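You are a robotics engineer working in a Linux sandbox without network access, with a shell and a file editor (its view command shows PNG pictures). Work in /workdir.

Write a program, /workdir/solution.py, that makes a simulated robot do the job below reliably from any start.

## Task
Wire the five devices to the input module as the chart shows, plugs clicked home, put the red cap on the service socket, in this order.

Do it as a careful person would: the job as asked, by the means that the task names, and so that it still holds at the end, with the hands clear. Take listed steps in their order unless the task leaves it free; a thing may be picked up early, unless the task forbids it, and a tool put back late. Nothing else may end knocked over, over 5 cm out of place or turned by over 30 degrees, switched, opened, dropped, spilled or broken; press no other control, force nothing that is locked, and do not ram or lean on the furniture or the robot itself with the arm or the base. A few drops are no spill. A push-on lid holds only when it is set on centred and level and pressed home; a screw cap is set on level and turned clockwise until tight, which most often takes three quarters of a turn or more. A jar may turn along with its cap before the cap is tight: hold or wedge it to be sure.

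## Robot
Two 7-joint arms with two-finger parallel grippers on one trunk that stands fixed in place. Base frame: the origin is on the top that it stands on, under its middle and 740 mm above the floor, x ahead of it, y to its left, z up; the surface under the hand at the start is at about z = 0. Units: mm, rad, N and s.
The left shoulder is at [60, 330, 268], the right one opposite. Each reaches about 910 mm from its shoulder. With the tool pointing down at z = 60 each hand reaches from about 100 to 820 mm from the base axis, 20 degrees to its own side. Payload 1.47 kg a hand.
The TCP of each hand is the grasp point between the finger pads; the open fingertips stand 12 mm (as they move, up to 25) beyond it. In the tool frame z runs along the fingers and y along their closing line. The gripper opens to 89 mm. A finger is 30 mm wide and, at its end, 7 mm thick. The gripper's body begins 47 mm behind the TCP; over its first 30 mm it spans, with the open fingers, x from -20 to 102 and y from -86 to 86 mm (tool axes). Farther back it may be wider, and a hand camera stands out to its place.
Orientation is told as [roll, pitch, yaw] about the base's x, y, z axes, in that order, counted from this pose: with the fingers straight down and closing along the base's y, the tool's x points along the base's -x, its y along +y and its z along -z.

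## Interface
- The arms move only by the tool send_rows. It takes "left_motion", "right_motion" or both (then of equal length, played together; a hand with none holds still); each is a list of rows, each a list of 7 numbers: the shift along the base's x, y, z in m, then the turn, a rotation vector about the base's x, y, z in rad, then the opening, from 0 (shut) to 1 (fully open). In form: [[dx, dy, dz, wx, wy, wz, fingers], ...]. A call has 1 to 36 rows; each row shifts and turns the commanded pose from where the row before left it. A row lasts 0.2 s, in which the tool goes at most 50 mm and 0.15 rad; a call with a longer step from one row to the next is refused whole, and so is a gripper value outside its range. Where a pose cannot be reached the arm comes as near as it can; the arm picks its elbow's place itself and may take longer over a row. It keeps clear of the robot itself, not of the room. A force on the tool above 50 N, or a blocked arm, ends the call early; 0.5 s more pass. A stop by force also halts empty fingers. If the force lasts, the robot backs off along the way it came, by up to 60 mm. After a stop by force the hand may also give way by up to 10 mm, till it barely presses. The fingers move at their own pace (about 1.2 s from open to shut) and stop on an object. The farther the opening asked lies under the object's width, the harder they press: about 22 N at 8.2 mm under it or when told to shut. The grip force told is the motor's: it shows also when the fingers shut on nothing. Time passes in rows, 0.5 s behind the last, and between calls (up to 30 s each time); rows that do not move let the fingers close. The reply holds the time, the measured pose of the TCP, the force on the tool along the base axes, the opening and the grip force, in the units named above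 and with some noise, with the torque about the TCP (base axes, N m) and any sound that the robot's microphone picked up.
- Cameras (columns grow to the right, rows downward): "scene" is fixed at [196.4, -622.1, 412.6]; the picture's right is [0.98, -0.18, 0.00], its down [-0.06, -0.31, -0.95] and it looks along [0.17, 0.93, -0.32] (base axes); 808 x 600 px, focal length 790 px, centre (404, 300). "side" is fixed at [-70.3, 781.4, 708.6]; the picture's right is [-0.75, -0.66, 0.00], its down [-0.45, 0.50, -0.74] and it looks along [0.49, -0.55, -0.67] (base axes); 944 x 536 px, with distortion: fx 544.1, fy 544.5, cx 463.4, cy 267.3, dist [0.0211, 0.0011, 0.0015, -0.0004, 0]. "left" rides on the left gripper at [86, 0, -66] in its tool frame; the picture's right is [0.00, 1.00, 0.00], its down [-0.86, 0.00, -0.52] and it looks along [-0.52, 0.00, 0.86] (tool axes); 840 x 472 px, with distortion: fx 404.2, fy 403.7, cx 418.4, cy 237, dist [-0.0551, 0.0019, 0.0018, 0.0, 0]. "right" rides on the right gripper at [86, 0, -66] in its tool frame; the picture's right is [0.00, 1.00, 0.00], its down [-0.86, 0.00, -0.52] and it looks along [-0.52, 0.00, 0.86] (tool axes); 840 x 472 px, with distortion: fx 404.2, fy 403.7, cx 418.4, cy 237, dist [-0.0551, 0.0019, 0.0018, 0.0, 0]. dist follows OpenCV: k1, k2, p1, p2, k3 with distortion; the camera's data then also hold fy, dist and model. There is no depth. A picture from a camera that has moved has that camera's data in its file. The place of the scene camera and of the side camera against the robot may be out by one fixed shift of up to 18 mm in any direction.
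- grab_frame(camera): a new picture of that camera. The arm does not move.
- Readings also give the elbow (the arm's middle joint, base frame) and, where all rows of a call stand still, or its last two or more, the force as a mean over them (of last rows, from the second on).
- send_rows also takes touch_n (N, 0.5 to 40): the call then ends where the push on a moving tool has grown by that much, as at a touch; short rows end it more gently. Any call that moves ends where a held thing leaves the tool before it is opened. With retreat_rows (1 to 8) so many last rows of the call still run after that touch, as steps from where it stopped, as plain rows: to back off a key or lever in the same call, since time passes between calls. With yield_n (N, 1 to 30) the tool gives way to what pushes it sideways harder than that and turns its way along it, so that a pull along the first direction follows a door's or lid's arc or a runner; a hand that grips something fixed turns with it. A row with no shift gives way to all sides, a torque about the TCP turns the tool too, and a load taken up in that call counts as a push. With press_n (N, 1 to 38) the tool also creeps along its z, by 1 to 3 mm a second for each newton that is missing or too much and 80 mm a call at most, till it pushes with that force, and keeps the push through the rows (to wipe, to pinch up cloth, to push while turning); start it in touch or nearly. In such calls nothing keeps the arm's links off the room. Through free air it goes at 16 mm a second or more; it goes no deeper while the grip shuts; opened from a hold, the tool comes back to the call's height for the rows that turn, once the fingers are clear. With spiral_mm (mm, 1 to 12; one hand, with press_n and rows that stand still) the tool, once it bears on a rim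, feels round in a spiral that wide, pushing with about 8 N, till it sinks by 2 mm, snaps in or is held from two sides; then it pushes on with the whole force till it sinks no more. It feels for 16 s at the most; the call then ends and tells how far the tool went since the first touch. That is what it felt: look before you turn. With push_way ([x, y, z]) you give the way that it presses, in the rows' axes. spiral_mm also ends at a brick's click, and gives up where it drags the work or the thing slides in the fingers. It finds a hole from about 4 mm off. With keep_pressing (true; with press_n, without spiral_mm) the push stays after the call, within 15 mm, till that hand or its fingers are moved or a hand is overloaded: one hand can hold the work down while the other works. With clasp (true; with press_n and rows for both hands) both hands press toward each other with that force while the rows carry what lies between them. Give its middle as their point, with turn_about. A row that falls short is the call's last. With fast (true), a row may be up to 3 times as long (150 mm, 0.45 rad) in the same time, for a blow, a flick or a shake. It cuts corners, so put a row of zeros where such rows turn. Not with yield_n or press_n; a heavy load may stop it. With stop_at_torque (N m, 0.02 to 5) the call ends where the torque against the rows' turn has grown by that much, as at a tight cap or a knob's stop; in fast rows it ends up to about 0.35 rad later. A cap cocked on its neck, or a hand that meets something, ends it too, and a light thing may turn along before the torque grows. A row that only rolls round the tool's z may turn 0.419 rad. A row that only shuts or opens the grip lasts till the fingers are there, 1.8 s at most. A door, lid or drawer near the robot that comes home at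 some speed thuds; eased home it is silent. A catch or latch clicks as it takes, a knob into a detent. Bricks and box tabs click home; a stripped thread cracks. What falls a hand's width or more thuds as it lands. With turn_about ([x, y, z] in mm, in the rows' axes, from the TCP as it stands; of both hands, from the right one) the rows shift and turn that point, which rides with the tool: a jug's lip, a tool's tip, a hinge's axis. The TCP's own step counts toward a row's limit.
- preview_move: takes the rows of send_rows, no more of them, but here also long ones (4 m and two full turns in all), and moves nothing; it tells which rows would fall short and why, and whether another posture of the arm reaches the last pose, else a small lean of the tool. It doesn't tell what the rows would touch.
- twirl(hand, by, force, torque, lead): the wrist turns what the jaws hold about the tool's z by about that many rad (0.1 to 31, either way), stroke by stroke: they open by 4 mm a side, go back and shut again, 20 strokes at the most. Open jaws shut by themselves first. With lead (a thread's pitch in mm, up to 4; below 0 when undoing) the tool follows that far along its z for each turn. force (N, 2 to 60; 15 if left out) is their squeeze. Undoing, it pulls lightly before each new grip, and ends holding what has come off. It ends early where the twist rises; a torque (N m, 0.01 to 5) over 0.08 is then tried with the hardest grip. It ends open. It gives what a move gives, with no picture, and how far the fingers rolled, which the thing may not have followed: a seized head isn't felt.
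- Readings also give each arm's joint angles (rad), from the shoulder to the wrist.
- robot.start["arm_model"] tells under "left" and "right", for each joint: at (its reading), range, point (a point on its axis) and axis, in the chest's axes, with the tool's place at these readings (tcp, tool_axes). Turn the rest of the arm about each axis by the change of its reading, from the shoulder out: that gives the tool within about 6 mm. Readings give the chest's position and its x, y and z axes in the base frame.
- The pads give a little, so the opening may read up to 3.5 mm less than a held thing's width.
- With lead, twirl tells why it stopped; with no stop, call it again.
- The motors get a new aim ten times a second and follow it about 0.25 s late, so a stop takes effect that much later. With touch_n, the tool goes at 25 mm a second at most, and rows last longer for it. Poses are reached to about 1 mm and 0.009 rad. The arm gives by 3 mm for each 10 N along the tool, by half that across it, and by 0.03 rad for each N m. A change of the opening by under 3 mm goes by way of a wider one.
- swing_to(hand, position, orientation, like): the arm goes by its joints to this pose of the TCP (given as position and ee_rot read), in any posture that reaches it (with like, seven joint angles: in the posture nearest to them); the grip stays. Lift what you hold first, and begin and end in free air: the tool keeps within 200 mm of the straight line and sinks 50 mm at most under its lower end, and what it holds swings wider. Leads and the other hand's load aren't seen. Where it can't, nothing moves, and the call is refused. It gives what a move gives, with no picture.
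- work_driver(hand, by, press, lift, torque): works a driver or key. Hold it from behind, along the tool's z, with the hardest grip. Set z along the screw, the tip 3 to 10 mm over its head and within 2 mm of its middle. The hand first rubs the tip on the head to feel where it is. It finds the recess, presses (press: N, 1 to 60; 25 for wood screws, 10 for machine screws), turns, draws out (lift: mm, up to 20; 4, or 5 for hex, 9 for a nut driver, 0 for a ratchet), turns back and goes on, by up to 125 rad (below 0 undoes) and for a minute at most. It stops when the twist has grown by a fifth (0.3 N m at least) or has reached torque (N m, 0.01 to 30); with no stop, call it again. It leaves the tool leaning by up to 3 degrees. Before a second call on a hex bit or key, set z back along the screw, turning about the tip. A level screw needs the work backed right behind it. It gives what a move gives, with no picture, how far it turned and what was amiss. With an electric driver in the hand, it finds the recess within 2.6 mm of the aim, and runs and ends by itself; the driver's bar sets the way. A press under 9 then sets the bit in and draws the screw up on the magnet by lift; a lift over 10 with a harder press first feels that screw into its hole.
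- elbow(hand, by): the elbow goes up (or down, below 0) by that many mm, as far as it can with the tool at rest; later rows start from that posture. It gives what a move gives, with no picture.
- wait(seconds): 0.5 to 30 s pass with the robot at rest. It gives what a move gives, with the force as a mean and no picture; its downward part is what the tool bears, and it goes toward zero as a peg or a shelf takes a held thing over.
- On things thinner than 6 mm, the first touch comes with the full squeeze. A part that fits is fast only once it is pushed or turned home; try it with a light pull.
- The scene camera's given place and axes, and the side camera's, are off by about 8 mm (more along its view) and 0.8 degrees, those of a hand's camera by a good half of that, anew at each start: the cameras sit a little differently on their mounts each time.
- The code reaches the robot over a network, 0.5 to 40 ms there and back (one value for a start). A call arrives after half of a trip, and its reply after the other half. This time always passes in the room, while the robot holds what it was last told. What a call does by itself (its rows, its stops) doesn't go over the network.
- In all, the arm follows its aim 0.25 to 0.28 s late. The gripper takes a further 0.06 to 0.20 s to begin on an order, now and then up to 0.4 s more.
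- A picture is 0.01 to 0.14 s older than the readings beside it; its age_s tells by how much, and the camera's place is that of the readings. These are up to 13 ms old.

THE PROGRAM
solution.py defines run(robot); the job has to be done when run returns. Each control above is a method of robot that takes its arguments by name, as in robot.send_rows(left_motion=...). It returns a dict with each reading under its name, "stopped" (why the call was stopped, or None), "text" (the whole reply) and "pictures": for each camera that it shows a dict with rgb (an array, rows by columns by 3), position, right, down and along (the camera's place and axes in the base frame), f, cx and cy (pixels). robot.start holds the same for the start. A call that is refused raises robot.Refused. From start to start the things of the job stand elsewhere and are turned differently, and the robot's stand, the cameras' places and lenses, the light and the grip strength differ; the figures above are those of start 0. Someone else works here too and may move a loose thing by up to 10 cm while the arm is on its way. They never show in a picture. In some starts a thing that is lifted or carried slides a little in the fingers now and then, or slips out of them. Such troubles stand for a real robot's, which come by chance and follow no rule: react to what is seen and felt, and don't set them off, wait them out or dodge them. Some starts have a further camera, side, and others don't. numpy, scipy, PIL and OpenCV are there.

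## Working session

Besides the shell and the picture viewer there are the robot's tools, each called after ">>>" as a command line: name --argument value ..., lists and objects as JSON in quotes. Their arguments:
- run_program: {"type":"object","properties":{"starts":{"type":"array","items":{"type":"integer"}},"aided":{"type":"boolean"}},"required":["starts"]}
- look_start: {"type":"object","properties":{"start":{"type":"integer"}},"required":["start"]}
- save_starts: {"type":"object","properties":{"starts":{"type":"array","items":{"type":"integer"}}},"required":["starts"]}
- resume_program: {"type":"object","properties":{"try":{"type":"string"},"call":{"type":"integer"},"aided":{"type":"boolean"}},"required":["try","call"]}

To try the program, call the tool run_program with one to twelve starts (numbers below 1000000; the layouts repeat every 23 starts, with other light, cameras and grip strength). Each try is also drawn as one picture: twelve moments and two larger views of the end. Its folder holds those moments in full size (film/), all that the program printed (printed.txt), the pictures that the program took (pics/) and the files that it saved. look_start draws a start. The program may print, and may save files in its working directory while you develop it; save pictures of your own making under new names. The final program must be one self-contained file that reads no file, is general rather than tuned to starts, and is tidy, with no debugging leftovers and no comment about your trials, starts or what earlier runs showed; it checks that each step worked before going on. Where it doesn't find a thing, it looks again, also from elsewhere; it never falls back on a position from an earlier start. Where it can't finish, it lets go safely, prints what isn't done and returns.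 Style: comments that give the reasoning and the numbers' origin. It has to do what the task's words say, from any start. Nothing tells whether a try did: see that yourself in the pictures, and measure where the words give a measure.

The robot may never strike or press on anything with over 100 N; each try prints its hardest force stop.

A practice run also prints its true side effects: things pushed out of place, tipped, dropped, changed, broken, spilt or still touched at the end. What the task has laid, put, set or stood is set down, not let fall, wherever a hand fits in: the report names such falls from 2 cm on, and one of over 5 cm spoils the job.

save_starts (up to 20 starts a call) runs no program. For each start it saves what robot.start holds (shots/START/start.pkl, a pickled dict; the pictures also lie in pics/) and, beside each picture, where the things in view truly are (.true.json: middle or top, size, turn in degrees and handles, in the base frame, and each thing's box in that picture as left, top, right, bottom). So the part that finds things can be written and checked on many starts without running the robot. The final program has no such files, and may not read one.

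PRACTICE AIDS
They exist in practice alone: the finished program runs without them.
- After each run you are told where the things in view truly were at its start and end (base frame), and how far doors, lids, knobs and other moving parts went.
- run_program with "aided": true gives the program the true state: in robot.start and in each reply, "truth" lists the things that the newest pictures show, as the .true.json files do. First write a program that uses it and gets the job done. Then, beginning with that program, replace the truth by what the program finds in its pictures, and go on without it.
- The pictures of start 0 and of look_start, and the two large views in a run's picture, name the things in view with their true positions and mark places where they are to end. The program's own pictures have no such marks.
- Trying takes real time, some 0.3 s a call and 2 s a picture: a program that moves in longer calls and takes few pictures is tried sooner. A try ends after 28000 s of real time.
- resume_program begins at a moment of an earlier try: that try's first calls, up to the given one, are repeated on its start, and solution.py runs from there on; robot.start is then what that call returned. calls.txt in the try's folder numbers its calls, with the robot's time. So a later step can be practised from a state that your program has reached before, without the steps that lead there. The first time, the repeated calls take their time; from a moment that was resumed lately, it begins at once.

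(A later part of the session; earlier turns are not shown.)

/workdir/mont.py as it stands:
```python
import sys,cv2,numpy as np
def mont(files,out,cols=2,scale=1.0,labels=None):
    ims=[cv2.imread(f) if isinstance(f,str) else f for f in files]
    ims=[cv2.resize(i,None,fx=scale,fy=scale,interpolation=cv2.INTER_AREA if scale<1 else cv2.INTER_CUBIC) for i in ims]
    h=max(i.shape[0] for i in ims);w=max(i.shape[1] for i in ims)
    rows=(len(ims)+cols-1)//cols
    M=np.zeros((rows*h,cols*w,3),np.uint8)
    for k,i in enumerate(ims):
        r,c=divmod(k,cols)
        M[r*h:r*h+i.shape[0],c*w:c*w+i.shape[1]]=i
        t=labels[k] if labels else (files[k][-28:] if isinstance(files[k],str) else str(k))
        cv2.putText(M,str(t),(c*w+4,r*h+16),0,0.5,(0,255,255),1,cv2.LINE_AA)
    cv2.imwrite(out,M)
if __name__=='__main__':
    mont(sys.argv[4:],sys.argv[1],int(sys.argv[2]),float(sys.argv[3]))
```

View /workdir/runs/039_start123/film.png

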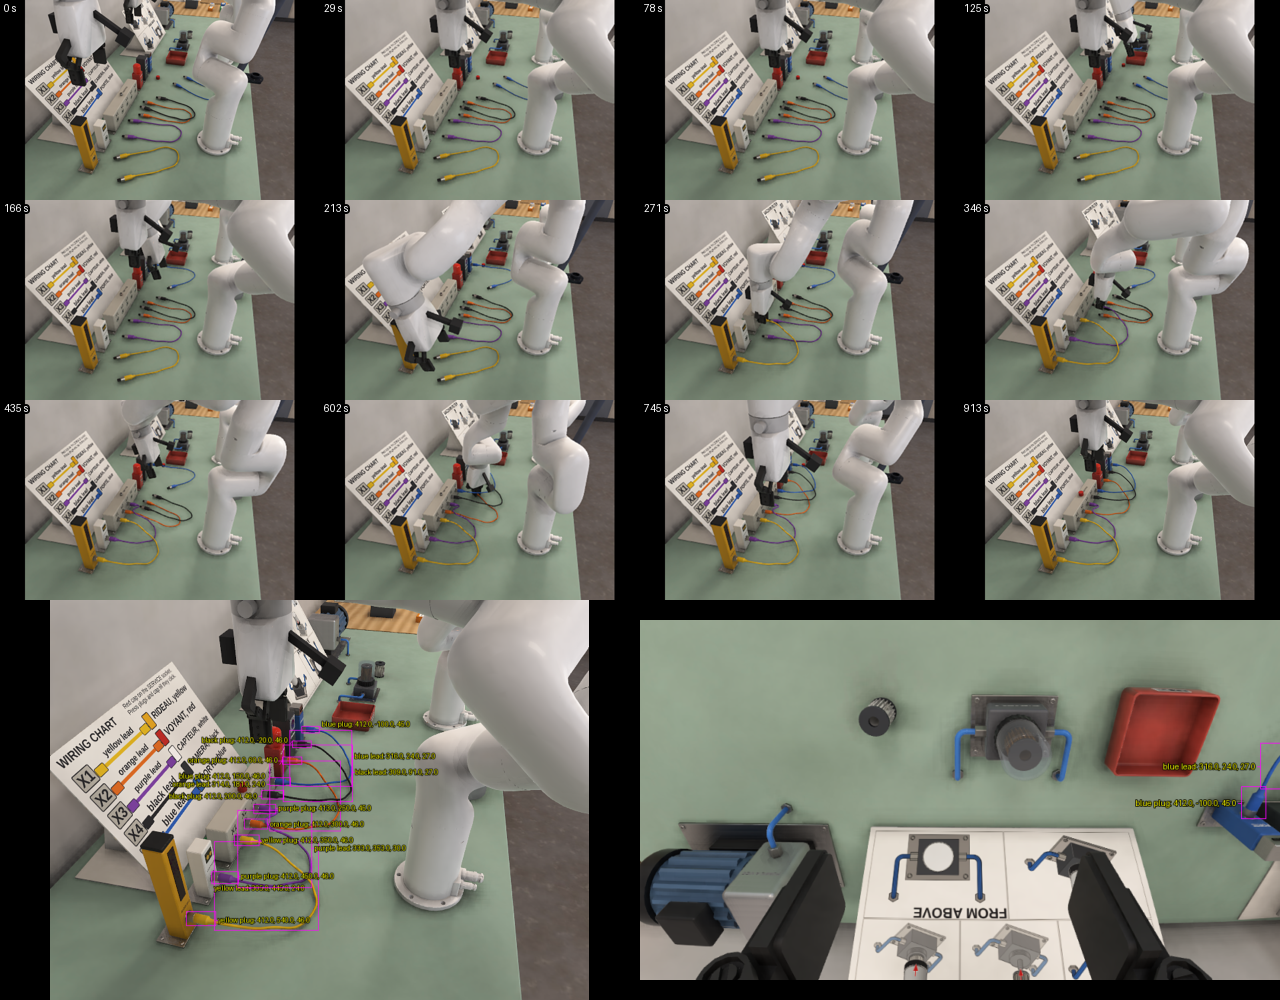

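```bash
cd /workdir && sed -n 1,520p solution.py
```

```text
"""Wire five devices to the input module as the chart shows, then cap the service socket.

Each hand first finds the row of sockets and calibrates its camera on them. All further work
is done in the station's frame: origin on the table under socket X3, x into the sockets, y to
the left along the row, z up. Units are mm and N; angles are degrees unless they are joints.
"""
import contextlib
import functools
import itertools
from dataclasses import dataclass, field

import cv2
import numpy as np
from scipy.optimize import least_squares
from scipy.spatial.transform import Rotation

# ---------------------------------------------------------------- the job and its parts

# The wiring chart: each lead with its socket on the module and its device.
CHART = {
    "yellow": ("X1", "RIDEAU"),
    "orange": ("X2", "VOYANT"),
    "purple": ("X3", "CAPTEUR"),
    "black": ("X4", "CAMERA"),
    "blue": ("X5", "PORTE"),
}
LEAD_OF = {socket: lead for lead, pair in CHART.items() for socket in pair}

# The module and the devices are screwed down in one row with their faces flush. Their
# measures were triangulated from hand-camera pictures; where the row stands is found anew.
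SOCKET_Y = {"RIDEAU": 290, "CAPTEUR": 200, "X1": 100, "X2": 50, "X3": 0, "X4": -50, "X5": -100,
            "VOYANT": -190, "CAMERA": -270, "PORTE": -350}
SOCKET_Z = 45.0
HOLE_R = 4.6
HOUSINGS = (  # middle y, half width, height; all are about 46 deep
    (290, 18, 208), (200, 17, 119), (0, 131, 87), (-190, 20, 137), (-270, 23, 122), (-350, 17, 110))
HOUSING_DEPTH = 46
FOOT_MARGIN = (4, 15, 4)  # the foot plates: how far they stand out ahead and sideways, their height
SIGN_FOOT, SIGN_SLOPE = (57, -490), 0.6  # a sign beyond the row's end: its near corner, and how it leans back
# Before that sign stand a tray and an air filter, with its base and its bowl: their lowest and highest corners.
NEIGHBOURS = np.array([((-164, -564, -50), (-57, -458, 35)), ((-150, -800, -50), (-35, -625, 55)),
                       ((-135, -750, -50), (-75, -675, 120))], float)
CAP_HOME = np.array([22.0, 0.0, 93.3])  # the middle of the cap when it is on the service socket
SERVICE_LENGTH = 10.0

# A plug is a solid of revolution. Places along its axis count from its middle toward the nose.
TAIL, NECK, SHOULDER, NUT_FRONT, NOSE = -28.5, -19.5, -15.5, 17.5, 28.5
NOSE_LENGTH = NOSE - NUT_FRONT
TAIL_R, NECK_R, BODY_R, NUT_R, NOSE_R, CABLE_R = 3.3, 4.2, 7.25, 7.5, 4.4, 2.2
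CABLE_LENGTH = 355.0
CAP_R, CAP_HEIGHT = 9.3, 15.4

# Colours, after the table's is scaled to TABLE_RGB: the hue, how far it may stray, and the
# saturation of a pixel that is half plastic and half table, which is where an edge lies.
TABLE_RGB = np.array([0.88, 1.0, 0.86], np.float32)
HUES = {"red": (2, 11, 0.5), "orange": (22, 11, 0.56), "yellow": (46, 13, 0.58),
        "blue": (218, 20, 0.44), "purple": (280, 30, 0.3)}

AHEAD, LEFT, UP = np.eye(3)


class Trouble(Exception):
    """A step did not work out; the caller may try it afresh."""


class OutOfReach(Trouble):
    """An arm stopped short of where it was sent."""


def unit(v):
    return v / np.linalg.norm(v, axis=-1, keepdims=True)


def turn(axis, degrees):
    return Rotation.from_rotvec(np.radians(degrees) * np.asarray(axis, float)).as_matrix()


def ramp(value, zero, one):
    return np.clip((value - zero) / (one - zero), 0, 1)


def socket_point(name):
    return np.array([0.0, SOCKET_Y[name], SOCKET_Z])


@dataclass
class Plug:
    """Where a plug is: its middle and the unit vector toward its nose."""
    centre: np.ndarray
    axis: np.ndarray
    score: float = 0.0
    cable: np.ndarray = None  # points along the cable behind it
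    covers: dict = field(default_factory=dict)  # leads that lie over it: how far behind its tail
    hooked: bool = False  # whether a cable passes over its front

    @property
    def heading(self):
        return np.degrees(np.arctan2(self.axis[1], self.axis[0]))

    @property
    def pitch(self):
        """Above zero with the nose up."""
        return np.degrees(np.arcsin(self.axis[2]))

    def at(self, s):
        return self.centre + s * self.axis


def seated(socket):
    """A plug that is home has its nut against the face."""
    return Plug(socket_point(socket) - NUT_FRONT * AHEAD, AHEAD)


# ---------------------------------------------------------------- pictures

CAMERA_IN_TOOL = np.array([86.0, 0.0, -66.0])
CAMERA_AXES_IN_TOOL = turn(LEFT, -31.16) @ turn(UP, 90)  # columns: right, down, along
OWN, BLACK, DIM, OPEN = range(4)  # layers: a lead's colour, black, not metal, not behind a finger


def box_corners(xs, ys, zs):
    return np.array(list(itertools.product(xs, ys, zs)), float)


class View:
    """A hand camera's picture with the camera's corrected place in the station's frame."""

    def __init__(self, picture, gap, calibration):
        self.rgb = picture["rgb"]
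        self.gap = gap
        self.focal = np.array([picture["f"], picture.get("fy", picture["f"])])
        self.middle = np.array([picture["cx"], picture["cy"]])
        self.dist = np.array(picture.get("dist", np.zeros(5)), float)
        self.told_eye = np.array(picture["position"], float)
        axes = np.array([picture["right"], picture["down"], picture["along"]]).T
        self.told_axes = Rotation.from_matrix(axes).as_matrix()
        self.stacked = None, None
        self.place(calibration)

    def place(self, calibration):
        """Apply a calibration: mount shift (3), mount turn (3), station origin (3), station yaw."""
        to_station = turn(UP, -calibration[9])
        told_eye = to_station @ (self.told_eye - calibration[6:9])
        told_axes = to_station @ self.told_axes
        self.eye = told_eye + told_axes @ calibration[:3]
        self.axes = told_axes @ turn(calibration[3:6], 1)
        self.tool_axes = told_axes @ CAMERA_AXES_IN_TOOL.T
        self.tcp = told_eye - self.tool_axes @ CAMERA_IN_TOOL

    def project(self, points):
        q = (points - self.eye) @ self.axes
        depth = np.maximum(q[..., 2], 1.0)
        # The lens model folds back far outside the picture, so such points are held off it.
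        x, y = np.clip(q[..., 0] / depth, -2, 2), np.clip(q[..., 1] / depth, -1.2, 1.2)
        k1, k2, p1, p2, k3 = self.dist
        r2 = x * x + y * y
        radial = 1 + r2 * (k1 + r2 * (k2 + r2 * k3))
        bent = np.stack([x * radial + 2 * p1 * x * y + p2 * (r2 + 2 * x * x),
                         y * radial + p1 * (r2 + 2 * y * y) + 2 * p2 * x * y], -1)
        return bent * self.focal + self.middle

    def sample(self, image, points):
        """The image's values where these points appear; zero outside the picture."""
        pixels = self.project(points).astype(np.float32)
        grid = pixels.reshape(-1, pixels.shape[-2], 2)
        values = cv2.remap(image, grid, None, cv2.INTER_LINEAR)
        return values.reshape(points.shape[:-1] + image.shape[2:])

    def slide_to_height(self, point, z):
        """The point at height z that hides, or is hidden by, the given one."""
        return self.eye + (point - self.eye) * (z - self.eye[2]) / (point[2] - self.eye[2])

    def outline(self, corners, margin=0):
        """Mask of the picture that a convex solid covers."""
        mask = np.zeros(self.rgb.shape[:2], np.uint8)
        hull = cv2.convexHull(self.project(corners).round().astype(np.int32))
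        cv2.fillConvexPoly(mask, hull, 1)
        if margin:
            cv2.polylines(mask, [hull], True, 1, 2 * margin)
        return mask > 0

    def open_view(self):
        """1 where the hand's own fingers do not hide the scene."""
        hidden = np.zeros(self.rgb.shape[:2], bool)
        tip = fingertip_reach(self.gap)
        for side in (-1, 1):
            inner = self.gap / 2 - 1
            pad = box_corners((-16, 16), (side * inner, side * (inner + 12)), (tip, tip - 40))
            link = box_corners((-15, 15), (side * inner, side * (inner + 24)), (tip - 33, tip - 70))
            for part in (pad, link):
                hidden |= self.outline(self.tcp + part @ self.tool_axes.T, 3)
        return (~hidden).astype(np.float32)

    def open_table(self):
        """1 where neither the fingers nor the housings, which share the leads' colours, show."""
        hidden = self.open_view == 0
        for y, half, height in HOUSINGS:
            for z in range(0, height, 30):  # in slices, as the lens bends long edges
                for edge in np.arange(y - half, y + half, 45):
                    hidden |= self.outline(box_corners(
                        (0, HOUSING_DEPTH), (edge, min(edge + 45, y + half)), (z, min(z + 30, height))), 1)
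        return (~hidden).astype(np.float32)

    def grey(self):
        return self.rgb.mean(2, dtype=np.float32)

    def table_colour(self):
        """The green table as this camera renders it, which may be anything up to tan."""
        bench = plane_grid((0, 0, 0), AHEAD, np.arange(-250.0, -8, 4), LEFT, np.arange(-450.0, 400, 4))
        seen = self.sample(self.open_view, bench) > 0.99
        if seen.sum() < 100:
            raise Trouble("the table is not in the picture")
        # Most of what shows before the sockets is table; that first guess picks out its pixels.
        pixels = self.rgb[::4, ::4].reshape(-1, 3)
        red, green, blue = (pixels * TABLE_RGB / (np.median(self.sample(self.rgb, bench)[seen], 0) + 1)).T
        return np.median(pixels[(green > 1.04 * red) & (green > 1.05 * blue) & (green > 0.37)], 0)

    def colours(self):
        """For each colour, how much each pixel looks like it, from 0 to 1."""
        balanced = self.rgb * (TABLE_RGB / np.float32(self.table_colour()))
        hue, saturation, value = cv2.split(cv2.cvtColor(cv2.GaussianBlur(balanced, (0, 0), 0.6), cv2.COLOR_RGB2HSV))
        maps = {name: (ramp(np.abs((hue - middle + 180) % 360 - 180), 1.3 * stray, 0.8 * stray)
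                       * ramp(saturation * value / (value + 0.02), edge - 0.19, edge + 0.19))
                for name, (middle, stray, edge) in HUES.items()}
        # Black plastic has about 0.3 of the table's brightness. Shadows can be nearly as dark, but
        # keep the table's excess of green, 0.13.
        red, green, blue = cv2.split(cv2.GaussianBlur(balanced, (0, 0), 0.8))
        greenness = (green - (red + blue) / 2) / (green + 0.05)
        maps["black"] = ramp(value, 0.8, 0.36) * ramp(greenness, 0.11, 0.055) * ramp(saturation * value, 0.17, 0.1)
        maps["dim"] = ramp(balanced.min(2), 0.55, 0.1)  # any plastic, as against the bright nut
        return maps

    def layers(self, lead):
        """The maps OWN, BLACK, DIM and OPEN, stacked for one look-up; only the latest stack is kept."""
        if self.stacked[0] != lead:
            self.stacked = lead, cv2.merge([self.colours[name] for name in (lead, "black", "dim")] + [self.open_view])
        return self.stacked[1]

    def shows(self, point, margin=12):
        """Whether the point and its surroundings are in the picture, clear of the fingers."""
        around = point + box_corners((-margin, margin), (-margin, margin), (0,))
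        return self.sample(self.open_view, around).mean() > 0.7

    def shows_well(self, point, margin=12):
        """Whether it is also near the picture's middle column, where little hides it."""
        return abs(point[1] - self.eye[1]) < 170 and self.shows(point, margin)


def fingertip_reach(gap):
    """How far the fingertips stand beyond the TCP; the fingers swing forward as they shut."""
    return 24.5 - 12.5 * (gap / 89) ** 2.3


def plane_grid(origin, along_rows, rows, along_columns, columns):
    return (np.asarray(origin, float) + np.asarray(rows)[:, None, None] * along_rows
            + np.asarray(columns)[None, :, None] * along_columns)


def peaks(response, floor, spacing):
    """Rows and columns of the local maxima above a floor, the strongest first."""
    top = cv2.dilate(response, np.ones((2 * spacing + 1, 2 * spacing + 1), np.uint8))
    rows, columns = np.nonzero((response >= top) & (response > floor))
    found = []
    for k in np.argsort(-response[rows, columns]):
        if all(max(abs(rows[k] - r), abs(columns[k] - c)) > spacing for r, c in found):
            found.append((rows[k], columns[k]))
    return found


# ---------------------------------------------------------------- sockets and calibration

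def hole_contrast(view, points):
    """How much brighter than a point of the face its rim is, in the rim's darkest direction."""
    angles = np.radians(np.arange(0, 360, 45))[:, None]
    around = np.cos(angles) * LEFT + np.sin(angles) * UP
    at = lambda radius: np.array([view.sample(view.grey, points + radius * a) for a in around])
    inside = at(2.3).mean(0)
    rim = np.maximum(at(5.3), at(6.5)).min(0)
    seen = np.min([view.sample(view.open_view, points + 7 * a) for a in around], 0)
    return (seen * (rim - inside) / (rim + inside + 10)).astype(np.float32)


def centre_hole(view, point):
    """The middle of the hole near this point of the face, from a circle fitted to its edge."""
    angles = np.radians(np.arange(0, 360, 15))
    around = np.cos(angles)[:, None] * LEFT + np.sin(angles)[:, None] * UP
    radii = np.arange(2.8, 6.5, 0.1)
    terms = np.c_[around[:, 1:], np.ones(len(angles))]
    for _ in range(3):
        profile = view.sample(view.grey, point + around[:, None] * radii[:, None])
        edge = radii[np.gradient(cv2.blur(profile, (7, 1)), axis=1).argmax(1)]
        dy, dz, radius = fit = np.linalg.lstsq(terms, edge, rcond=None)[0]
        point = point + dy * LEFT + dz * UP
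    is_round = np.std(edge - terms @ fit) < 0.35 and abs(radius - HOLE_R) < 0.8
    return point if is_round else None


def find_hole(view, socket, reach):
    """Where this socket's hole shows on the face, if it does within reach of its expected place."""
    offsets = np.arange(-reach, reach + 0.1, 0.5)
    grid = plane_grid(socket_point(socket), UP, offsets, LEFT, offsets)
    contrast = hole_contrast(view, grid)
    best = np.unravel_index(contrast.argmax(), contrast.shape)
    return centre_hole(view, grid[best]) if contrast[best] > 0.12 else None


def match_socket_row(view):
    """Shift and yaw that lay the row of sockets on the holes seen, or None.

    The view's frame need only be roughly the station's: holes are sought on a wide band of its
    face plane and then slid along their rays to the known height of the sockets.
    """
    grid = plane_grid((0, 0, 0), UP, np.arange(-20.0, 110), LEFT, np.arange(-600.0, 600))
    found = peaks(hole_contrast(view, grid), 0.15, 6)[:30]
    holes = np.array([complex(*view.slide_to_height(grid[k], SOCKET_Z)[:2]) for k in found])
    row = 1j * np.array(list(SOCKET_Y.values()))
    best_count, best = 5.5, None  # the module's five holes alone would match one place off, too
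    for a, b in itertools.permutations(holes, 2):
        for u, v in itertools.combinations(row, 2):
            factor = (a - b) / (u - v)
            if abs(abs(factor) - 1) < 0.08 and abs(np.angle(factor)) < 0.3:
                misses = np.abs(a + factor * (row - u) - holes[:, None]).min(0)
                count = ramp(misses, 8, 3).sum()
                if count > best_count:
                    best_count, best = count, (a - factor * u, np.degrees(np.angle(factor)))
    return None if best is None else (np.array([best[0].real, best[0].imag, 0]), best[1])


def adjust(calibration, sightings):
    """Camera mount and station place that best explain all holes seen, with the rms in px."""
    def misses(guess):
        out = []
        for view, points, pixels in sightings:
            view.place(guess)
            out.append((view.project(points) - pixels).ravel())
        # Weak priors, for 0.3 px of noise: mounts are off by about 5 mm and 0.5 degrees, and
        # the station stands on the robot's own top.
        return np.concatenate(out + [guess[:3] * 0.3 / 5, guess[3:6] * 0.3 / 0.5, guess[8:9] * 0.3 / 0.5])

    fit = least_squares(misses, calibration, loss="soft_l1", f_scale=0.5)
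    return fit.x, np.sqrt(np.mean(misses(fit.x) ** 2))


def sight_sockets(view, reach):
    """(view, points, pixels) of the holes that show, for adjust()."""
    holes = {name: find_hole(view, name, reach) for name in SOCKET_Y}
    names = [name for name in holes if holes[name] is not None]
    return (view, np.array([socket_point(name) for name in names]).reshape(-1, 3),
            view.project(np.array([holes[name] for name in names]).reshape(-1, 3)))


# ---------------------------------------------------------------- plugs

# The edges of a plug that a picture is probed for, measured on rectified pictures. Points of the
# outline, taken on both sides, are (place, radius, slope of the profile, layer of the picture);
# points of rims across the plug are (place, radius, angle from the camera's side, layer).
BODY_SIDES = [(s, 7.1, 0, OWN) for s in (-14, -10, -6, -2, 3)]
SHOULDER_SIDES = [(-15.4, 7.0, 0.35, OWN), (-16.5, 6.35, 0.76, OWN), (-18, 5.2, 0.76, OWN)]
TAIL_SIDES = [(-24, 3.6, 0.1, OWN), (-27, 3.25, 0.1, OWN), (-33, 2.0, 0, OWN)]
RIM_ANGLES = (-45, -32, -19, -6, 6, 19, 32, 45)
LYING_EDGES = (np.array(BODY_SIDES + SHOULDER_SIDES + TAIL_SIDES + [(25, 4.0, 0, BLACK)]),
               np.array([(5.1, BODY_R, angle, OWN) for angle in RIM_ANGLES]
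                        + [(28.2, 3.4, angle, BLACK) for angle in RIM_ANGLES[::2]]))
# A held plug is seen from behind: the nut hides the nose, the pads mirror the body's sides, and
# the outline runs round the body's rear rim, which takes in all slopes up to the shoulder's.
HELD_EDGES = (np.array([(-16.5, 7.0, slope, OWN) for slope in (0.1, 0.3, 0.42, 0.55)]
                       + [(TAIL, 3.2, slope, OWN) for slope in (0.3, 0.45, 0.55)]
                       + [BODY_SIDES[-1], TAIL_SIDES[0], (-35, 2.1, 0, OWN)]),
              np.array([(5.8, BODY_R, angle, DIM) for angle in RIM_ANGLES]))


def edge_match(view, lead, centres, axes, probe, held=False):
    """How well the picture shows a plug in each of these poses, from about 0 to 1.

    Each edge point counts the colour just inside it less the colour just outside.
    """
    sides, rims = HELD_EDGES if held else LYING_EDGES
    toward = unit(view.eye - centres)
    across = unit(np.cross(axes, toward))
    facing = np.cross(across, axes)
    lean = ((axes * toward).sum(1) / (facing * toward).sum(1))[:, None]
    triples = lambda *parts: np.stack(np.broadcast_arrays(*parts), -1)

    s, radius, slope, side_layer = np.tile(sides, (2, 1)).T
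    cos = np.clip(slope * lean, -0.9, 0.9)  # a cone's outline wanders round it in a slant view
    sin = np.sqrt(1 - cos ** 2) * np.repeat([1, -1], len(sides))
    side_points, side_outward = triples(s, radius * cos, radius * sin), unit(triples(-slope, cos, sin))

    s, radius, angle, rim_layer = rims.T
    # Seen from ahead, it is the far half of the nose's rim that stands out.
    cos = np.cos(np.radians(angle)) * np.where((lean > 0) & (s > NUT_FRONT), -1, 1)
    rim_points = triples(s, radius * cos, radius * np.sin(np.radians(angle)))
    rim_outward = triples(np.minimum(np.hypot(1, lean), 2), 0 * cos, 0)

    frames = np.stack([axes, facing, across], 1)
    points = centres[:, None] + np.concatenate([side_points, rim_points], 1) @ frames
    outward = probe * np.concatenate([side_outward, rim_outward], 1) @ frames
    inside, outside = (view.sample(view.layers(lead), points + way * outward) for way in (-1, 1))
    layer = np.concatenate([side_layer, rim_layer]).astype(int)
    steps = (inside - outside)[:, np.arange(len(layer)), layer]
    return (steps if held else steps * np.minimum(inside, outside)[..., OPEN]).mean(1)


def pointing(heading, pitch):
    heading, pitch = np.radians(heading), np.radians(pitch)
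    return np.stack([np.cos(heading) * np.cos(pitch), np.sin(heading) * np.cos(pitch),
                     np.sin(pitch) + 0 * heading], -1)


def climb(merit, start, spread, rounds=10):
    """Cross-entropy search. The merit gets a batch of guesses and a probe distance that shrinks."""
    random = np.random.default_rng(0)
    best, scatter = np.array(start, float), np.diag(np.square(spread))
    for probe in np.geomspace(2.0, 0.6, rounds):
        guesses = random.multivariate_normal(best, scatter, 200, method="eigh")
        elite = guesses[np.argsort(merit(guesses, probe))[-20:]]
        scatter = 0.3 * scatter + 0.7 * (elite - best).T @ (elite - best) / len(elite)
        best = elite.mean(0)
    return best


def lying_misfit(centres, axes):
    """A plug cannot sink into the table, and mostly it lies flat on it."""
    lowest = centres[:, 2] - NUT_R + np.minimum(NUT_FRONT * axes[:, 2], SHOULDER * axes[:, 2])
    return (0.02 * np.maximum(-lowest - 0.5, 0) + 0.004 * np.minimum(np.abs(lowest), 5)
            + 0.4 * np.minimum(np.abs(axes[:, 2]), 0.08))


def fit_plug(views, lead, guess, spread=(2, 2, 2, 6, 4)):
    """The pose near the guess that agrees best with the pictures."""
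    def match(poses, probe):
        axes = pointing(poses[:, 3], poses[:, 4])
        return np.mean([edge_match(view, lead, poses[:, :3], axes, probe) for view in views], 0)

    def merit(poses, probe):
        return match(poses, probe) - lying_misfit(poses[:, :3], pointing(poses[:, 3], poses[:, 4]))

    pose = climb(merit, [*guess.centre, guess.heading, guess.pitch], spread)
    return Plug(pose[:3], pointing(*pose[3:]), match(pose[None], 1.3)[0])


def fit_held_plug(view, lead, expected):
    """The pose of the plug between the pads, which may have pitched and slid since the grasp.

    The pads fix its side and heading. One picture tells little of its distance from the camera, so
    of the poses that look alike the one that has slid least is taken, and down rather than along.
    """
    across = view.tool_axes[:, 1]
    up = np.cross(expected.axis, across) * np.sign(np.cross(expected.axis, across)[2])
    frame = np.array([expected.axis, across, up])

    def poses(changes):
        return expected.centre + changes[:, :3] @ frame, pointing(changes[:, 3], changes[:, 4]) @ frame

    def merit(changes, probe):
        unlikely = np.abs(changes) @ (0.03, 0.01, 0.012, 0.01, 0.004)
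        return edge_match(view, lead, *poses(changes), probe, held=True) - unlikely

    starts = [(0, 0, rise, 0, pitch) for rise in (0, -4, -8) for pitch in (-8, 0, 12)]
    found = np.array([climb(merit, start, (1.5, 0.6, 2, 1, 5)) for start in starts])
    centre, axis = poses(found[[merit(found, 0.8).argmax()]])
    return Plug(centre[0], axis[0], edge_match(view, lead, centre, axis, 1.0, held=True)[0])


BENCH_X, BENCH_Y = np.arange(-350.0, 130), np.arange(-700.0, 500)  # where loose things may lie


def disc_mean(image, radius):
    disc = cv2.getStructuringElement(cv2.MORPH_ELLIPSE, (2 * radius + 1, 2 * radius + 1))
    return cv2.filter2D(image, -1, disc / np.float32(disc.sum()))


def from_above(view, name, z):
    """A colour's map of the bench at 1 px to the mm, true to scale for things at height z."""
    return view.sample(view.colours[name] * view.open_table, plane_grid((0, 0, z), AHEAD, BENCH_X, LEFT, BENCH_Y))


def find_plugs(views, lead):
    """All plugs of this lead that the pictures show, the surest first."""
    plugs = []
    for view in views:
        # A disc of 11 mm fits into a plug's body, while a cable fills only half of it.
        for row, column in peaks(disc_mean(from_above(view, lead, 10)[BENCH_X < HOUSING_DEPTH], 5), 0.62, 9)[:6]:
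            spot = np.array([BENCH_X[row], BENCH_Y[column], 10])
            if any(np.linalg.norm(view.slide_to_height(spot, plug.centre[2]) - plug.at(-5)) < 14
                   for plug in plugs if plug.score > 0.65):
                continue
            seeing = [other for other in views if other.shows(spot)] or [view]
            heights = (7.5, 12, 18, 25, 32, 39, SOCKET_Z) if len(seeing) > 1 else (7.5,)
            z, heading, s = np.array(list(itertools.product(heights, range(0, 360, 10), range(-16, 3, 3)))).T
            axes = pointing(heading, 0)
            centres = view.slide_to_height(spot, z[:, None]) - s[:, None] * axes
            match = np.mean([edge_match(other, lead, centres, axes, 2.5) for other in seeing], 0)
            k = np.argmax(match - lying_misfit(centres, axes))
            if match[k] > 0.2:
                plug = fit_plug(seeing, lead, Plug(centres[k], axes[k]))
                if plug.score > 0.3:
                    plugs.append(plug)
    plugs.sort(key=lambda plug: -plug.score)
    return [plug for k, plug in enumerate(plugs)
            if all(np.linalg.norm(plug.centre - surer.centre) > 15 for surer in plugs[:k])]


def seating(views, lead, socket):
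    """How far the plug stands out of its socket: inf if it is not there, None if that is hidden."""
    seeing = [view for view in views if view.shows(seated(socket).at(-8), 10)]
    if not seeing:
        return None

    def match(guesses, probe):
        """Guesses are: how far it stands out, and how far it sags and leans aside about its nose's middle."""
        axes = pointing(guesses[:, 2], guesses[:, 1])
        centres = socket_point(socket) + NOSE_LENGTH / 2 * (AHEAD - axes) - (NUT_FRONT + guesses[:, :1]) * axes
        return np.mean([edge_match(view, lead, centres, axes, probe) for view in seeing], 0)

    def merit(guesses, probe):
```

```bash
cd /workdir && python3 -c "
import cv2
from mont import mont
ims=[cv2.imread(f'runs/039_start{n}/film.png')[400:600,960:1280] for n in range(123,134)]
mont(ims[:6],'/tmp/endA.png',3,2.0,list(range(123,129)))
mont(ims[6:],'/tmp/endB.png',3,2.0,list(range(129,134)))
"
```

```text
(no output)
```

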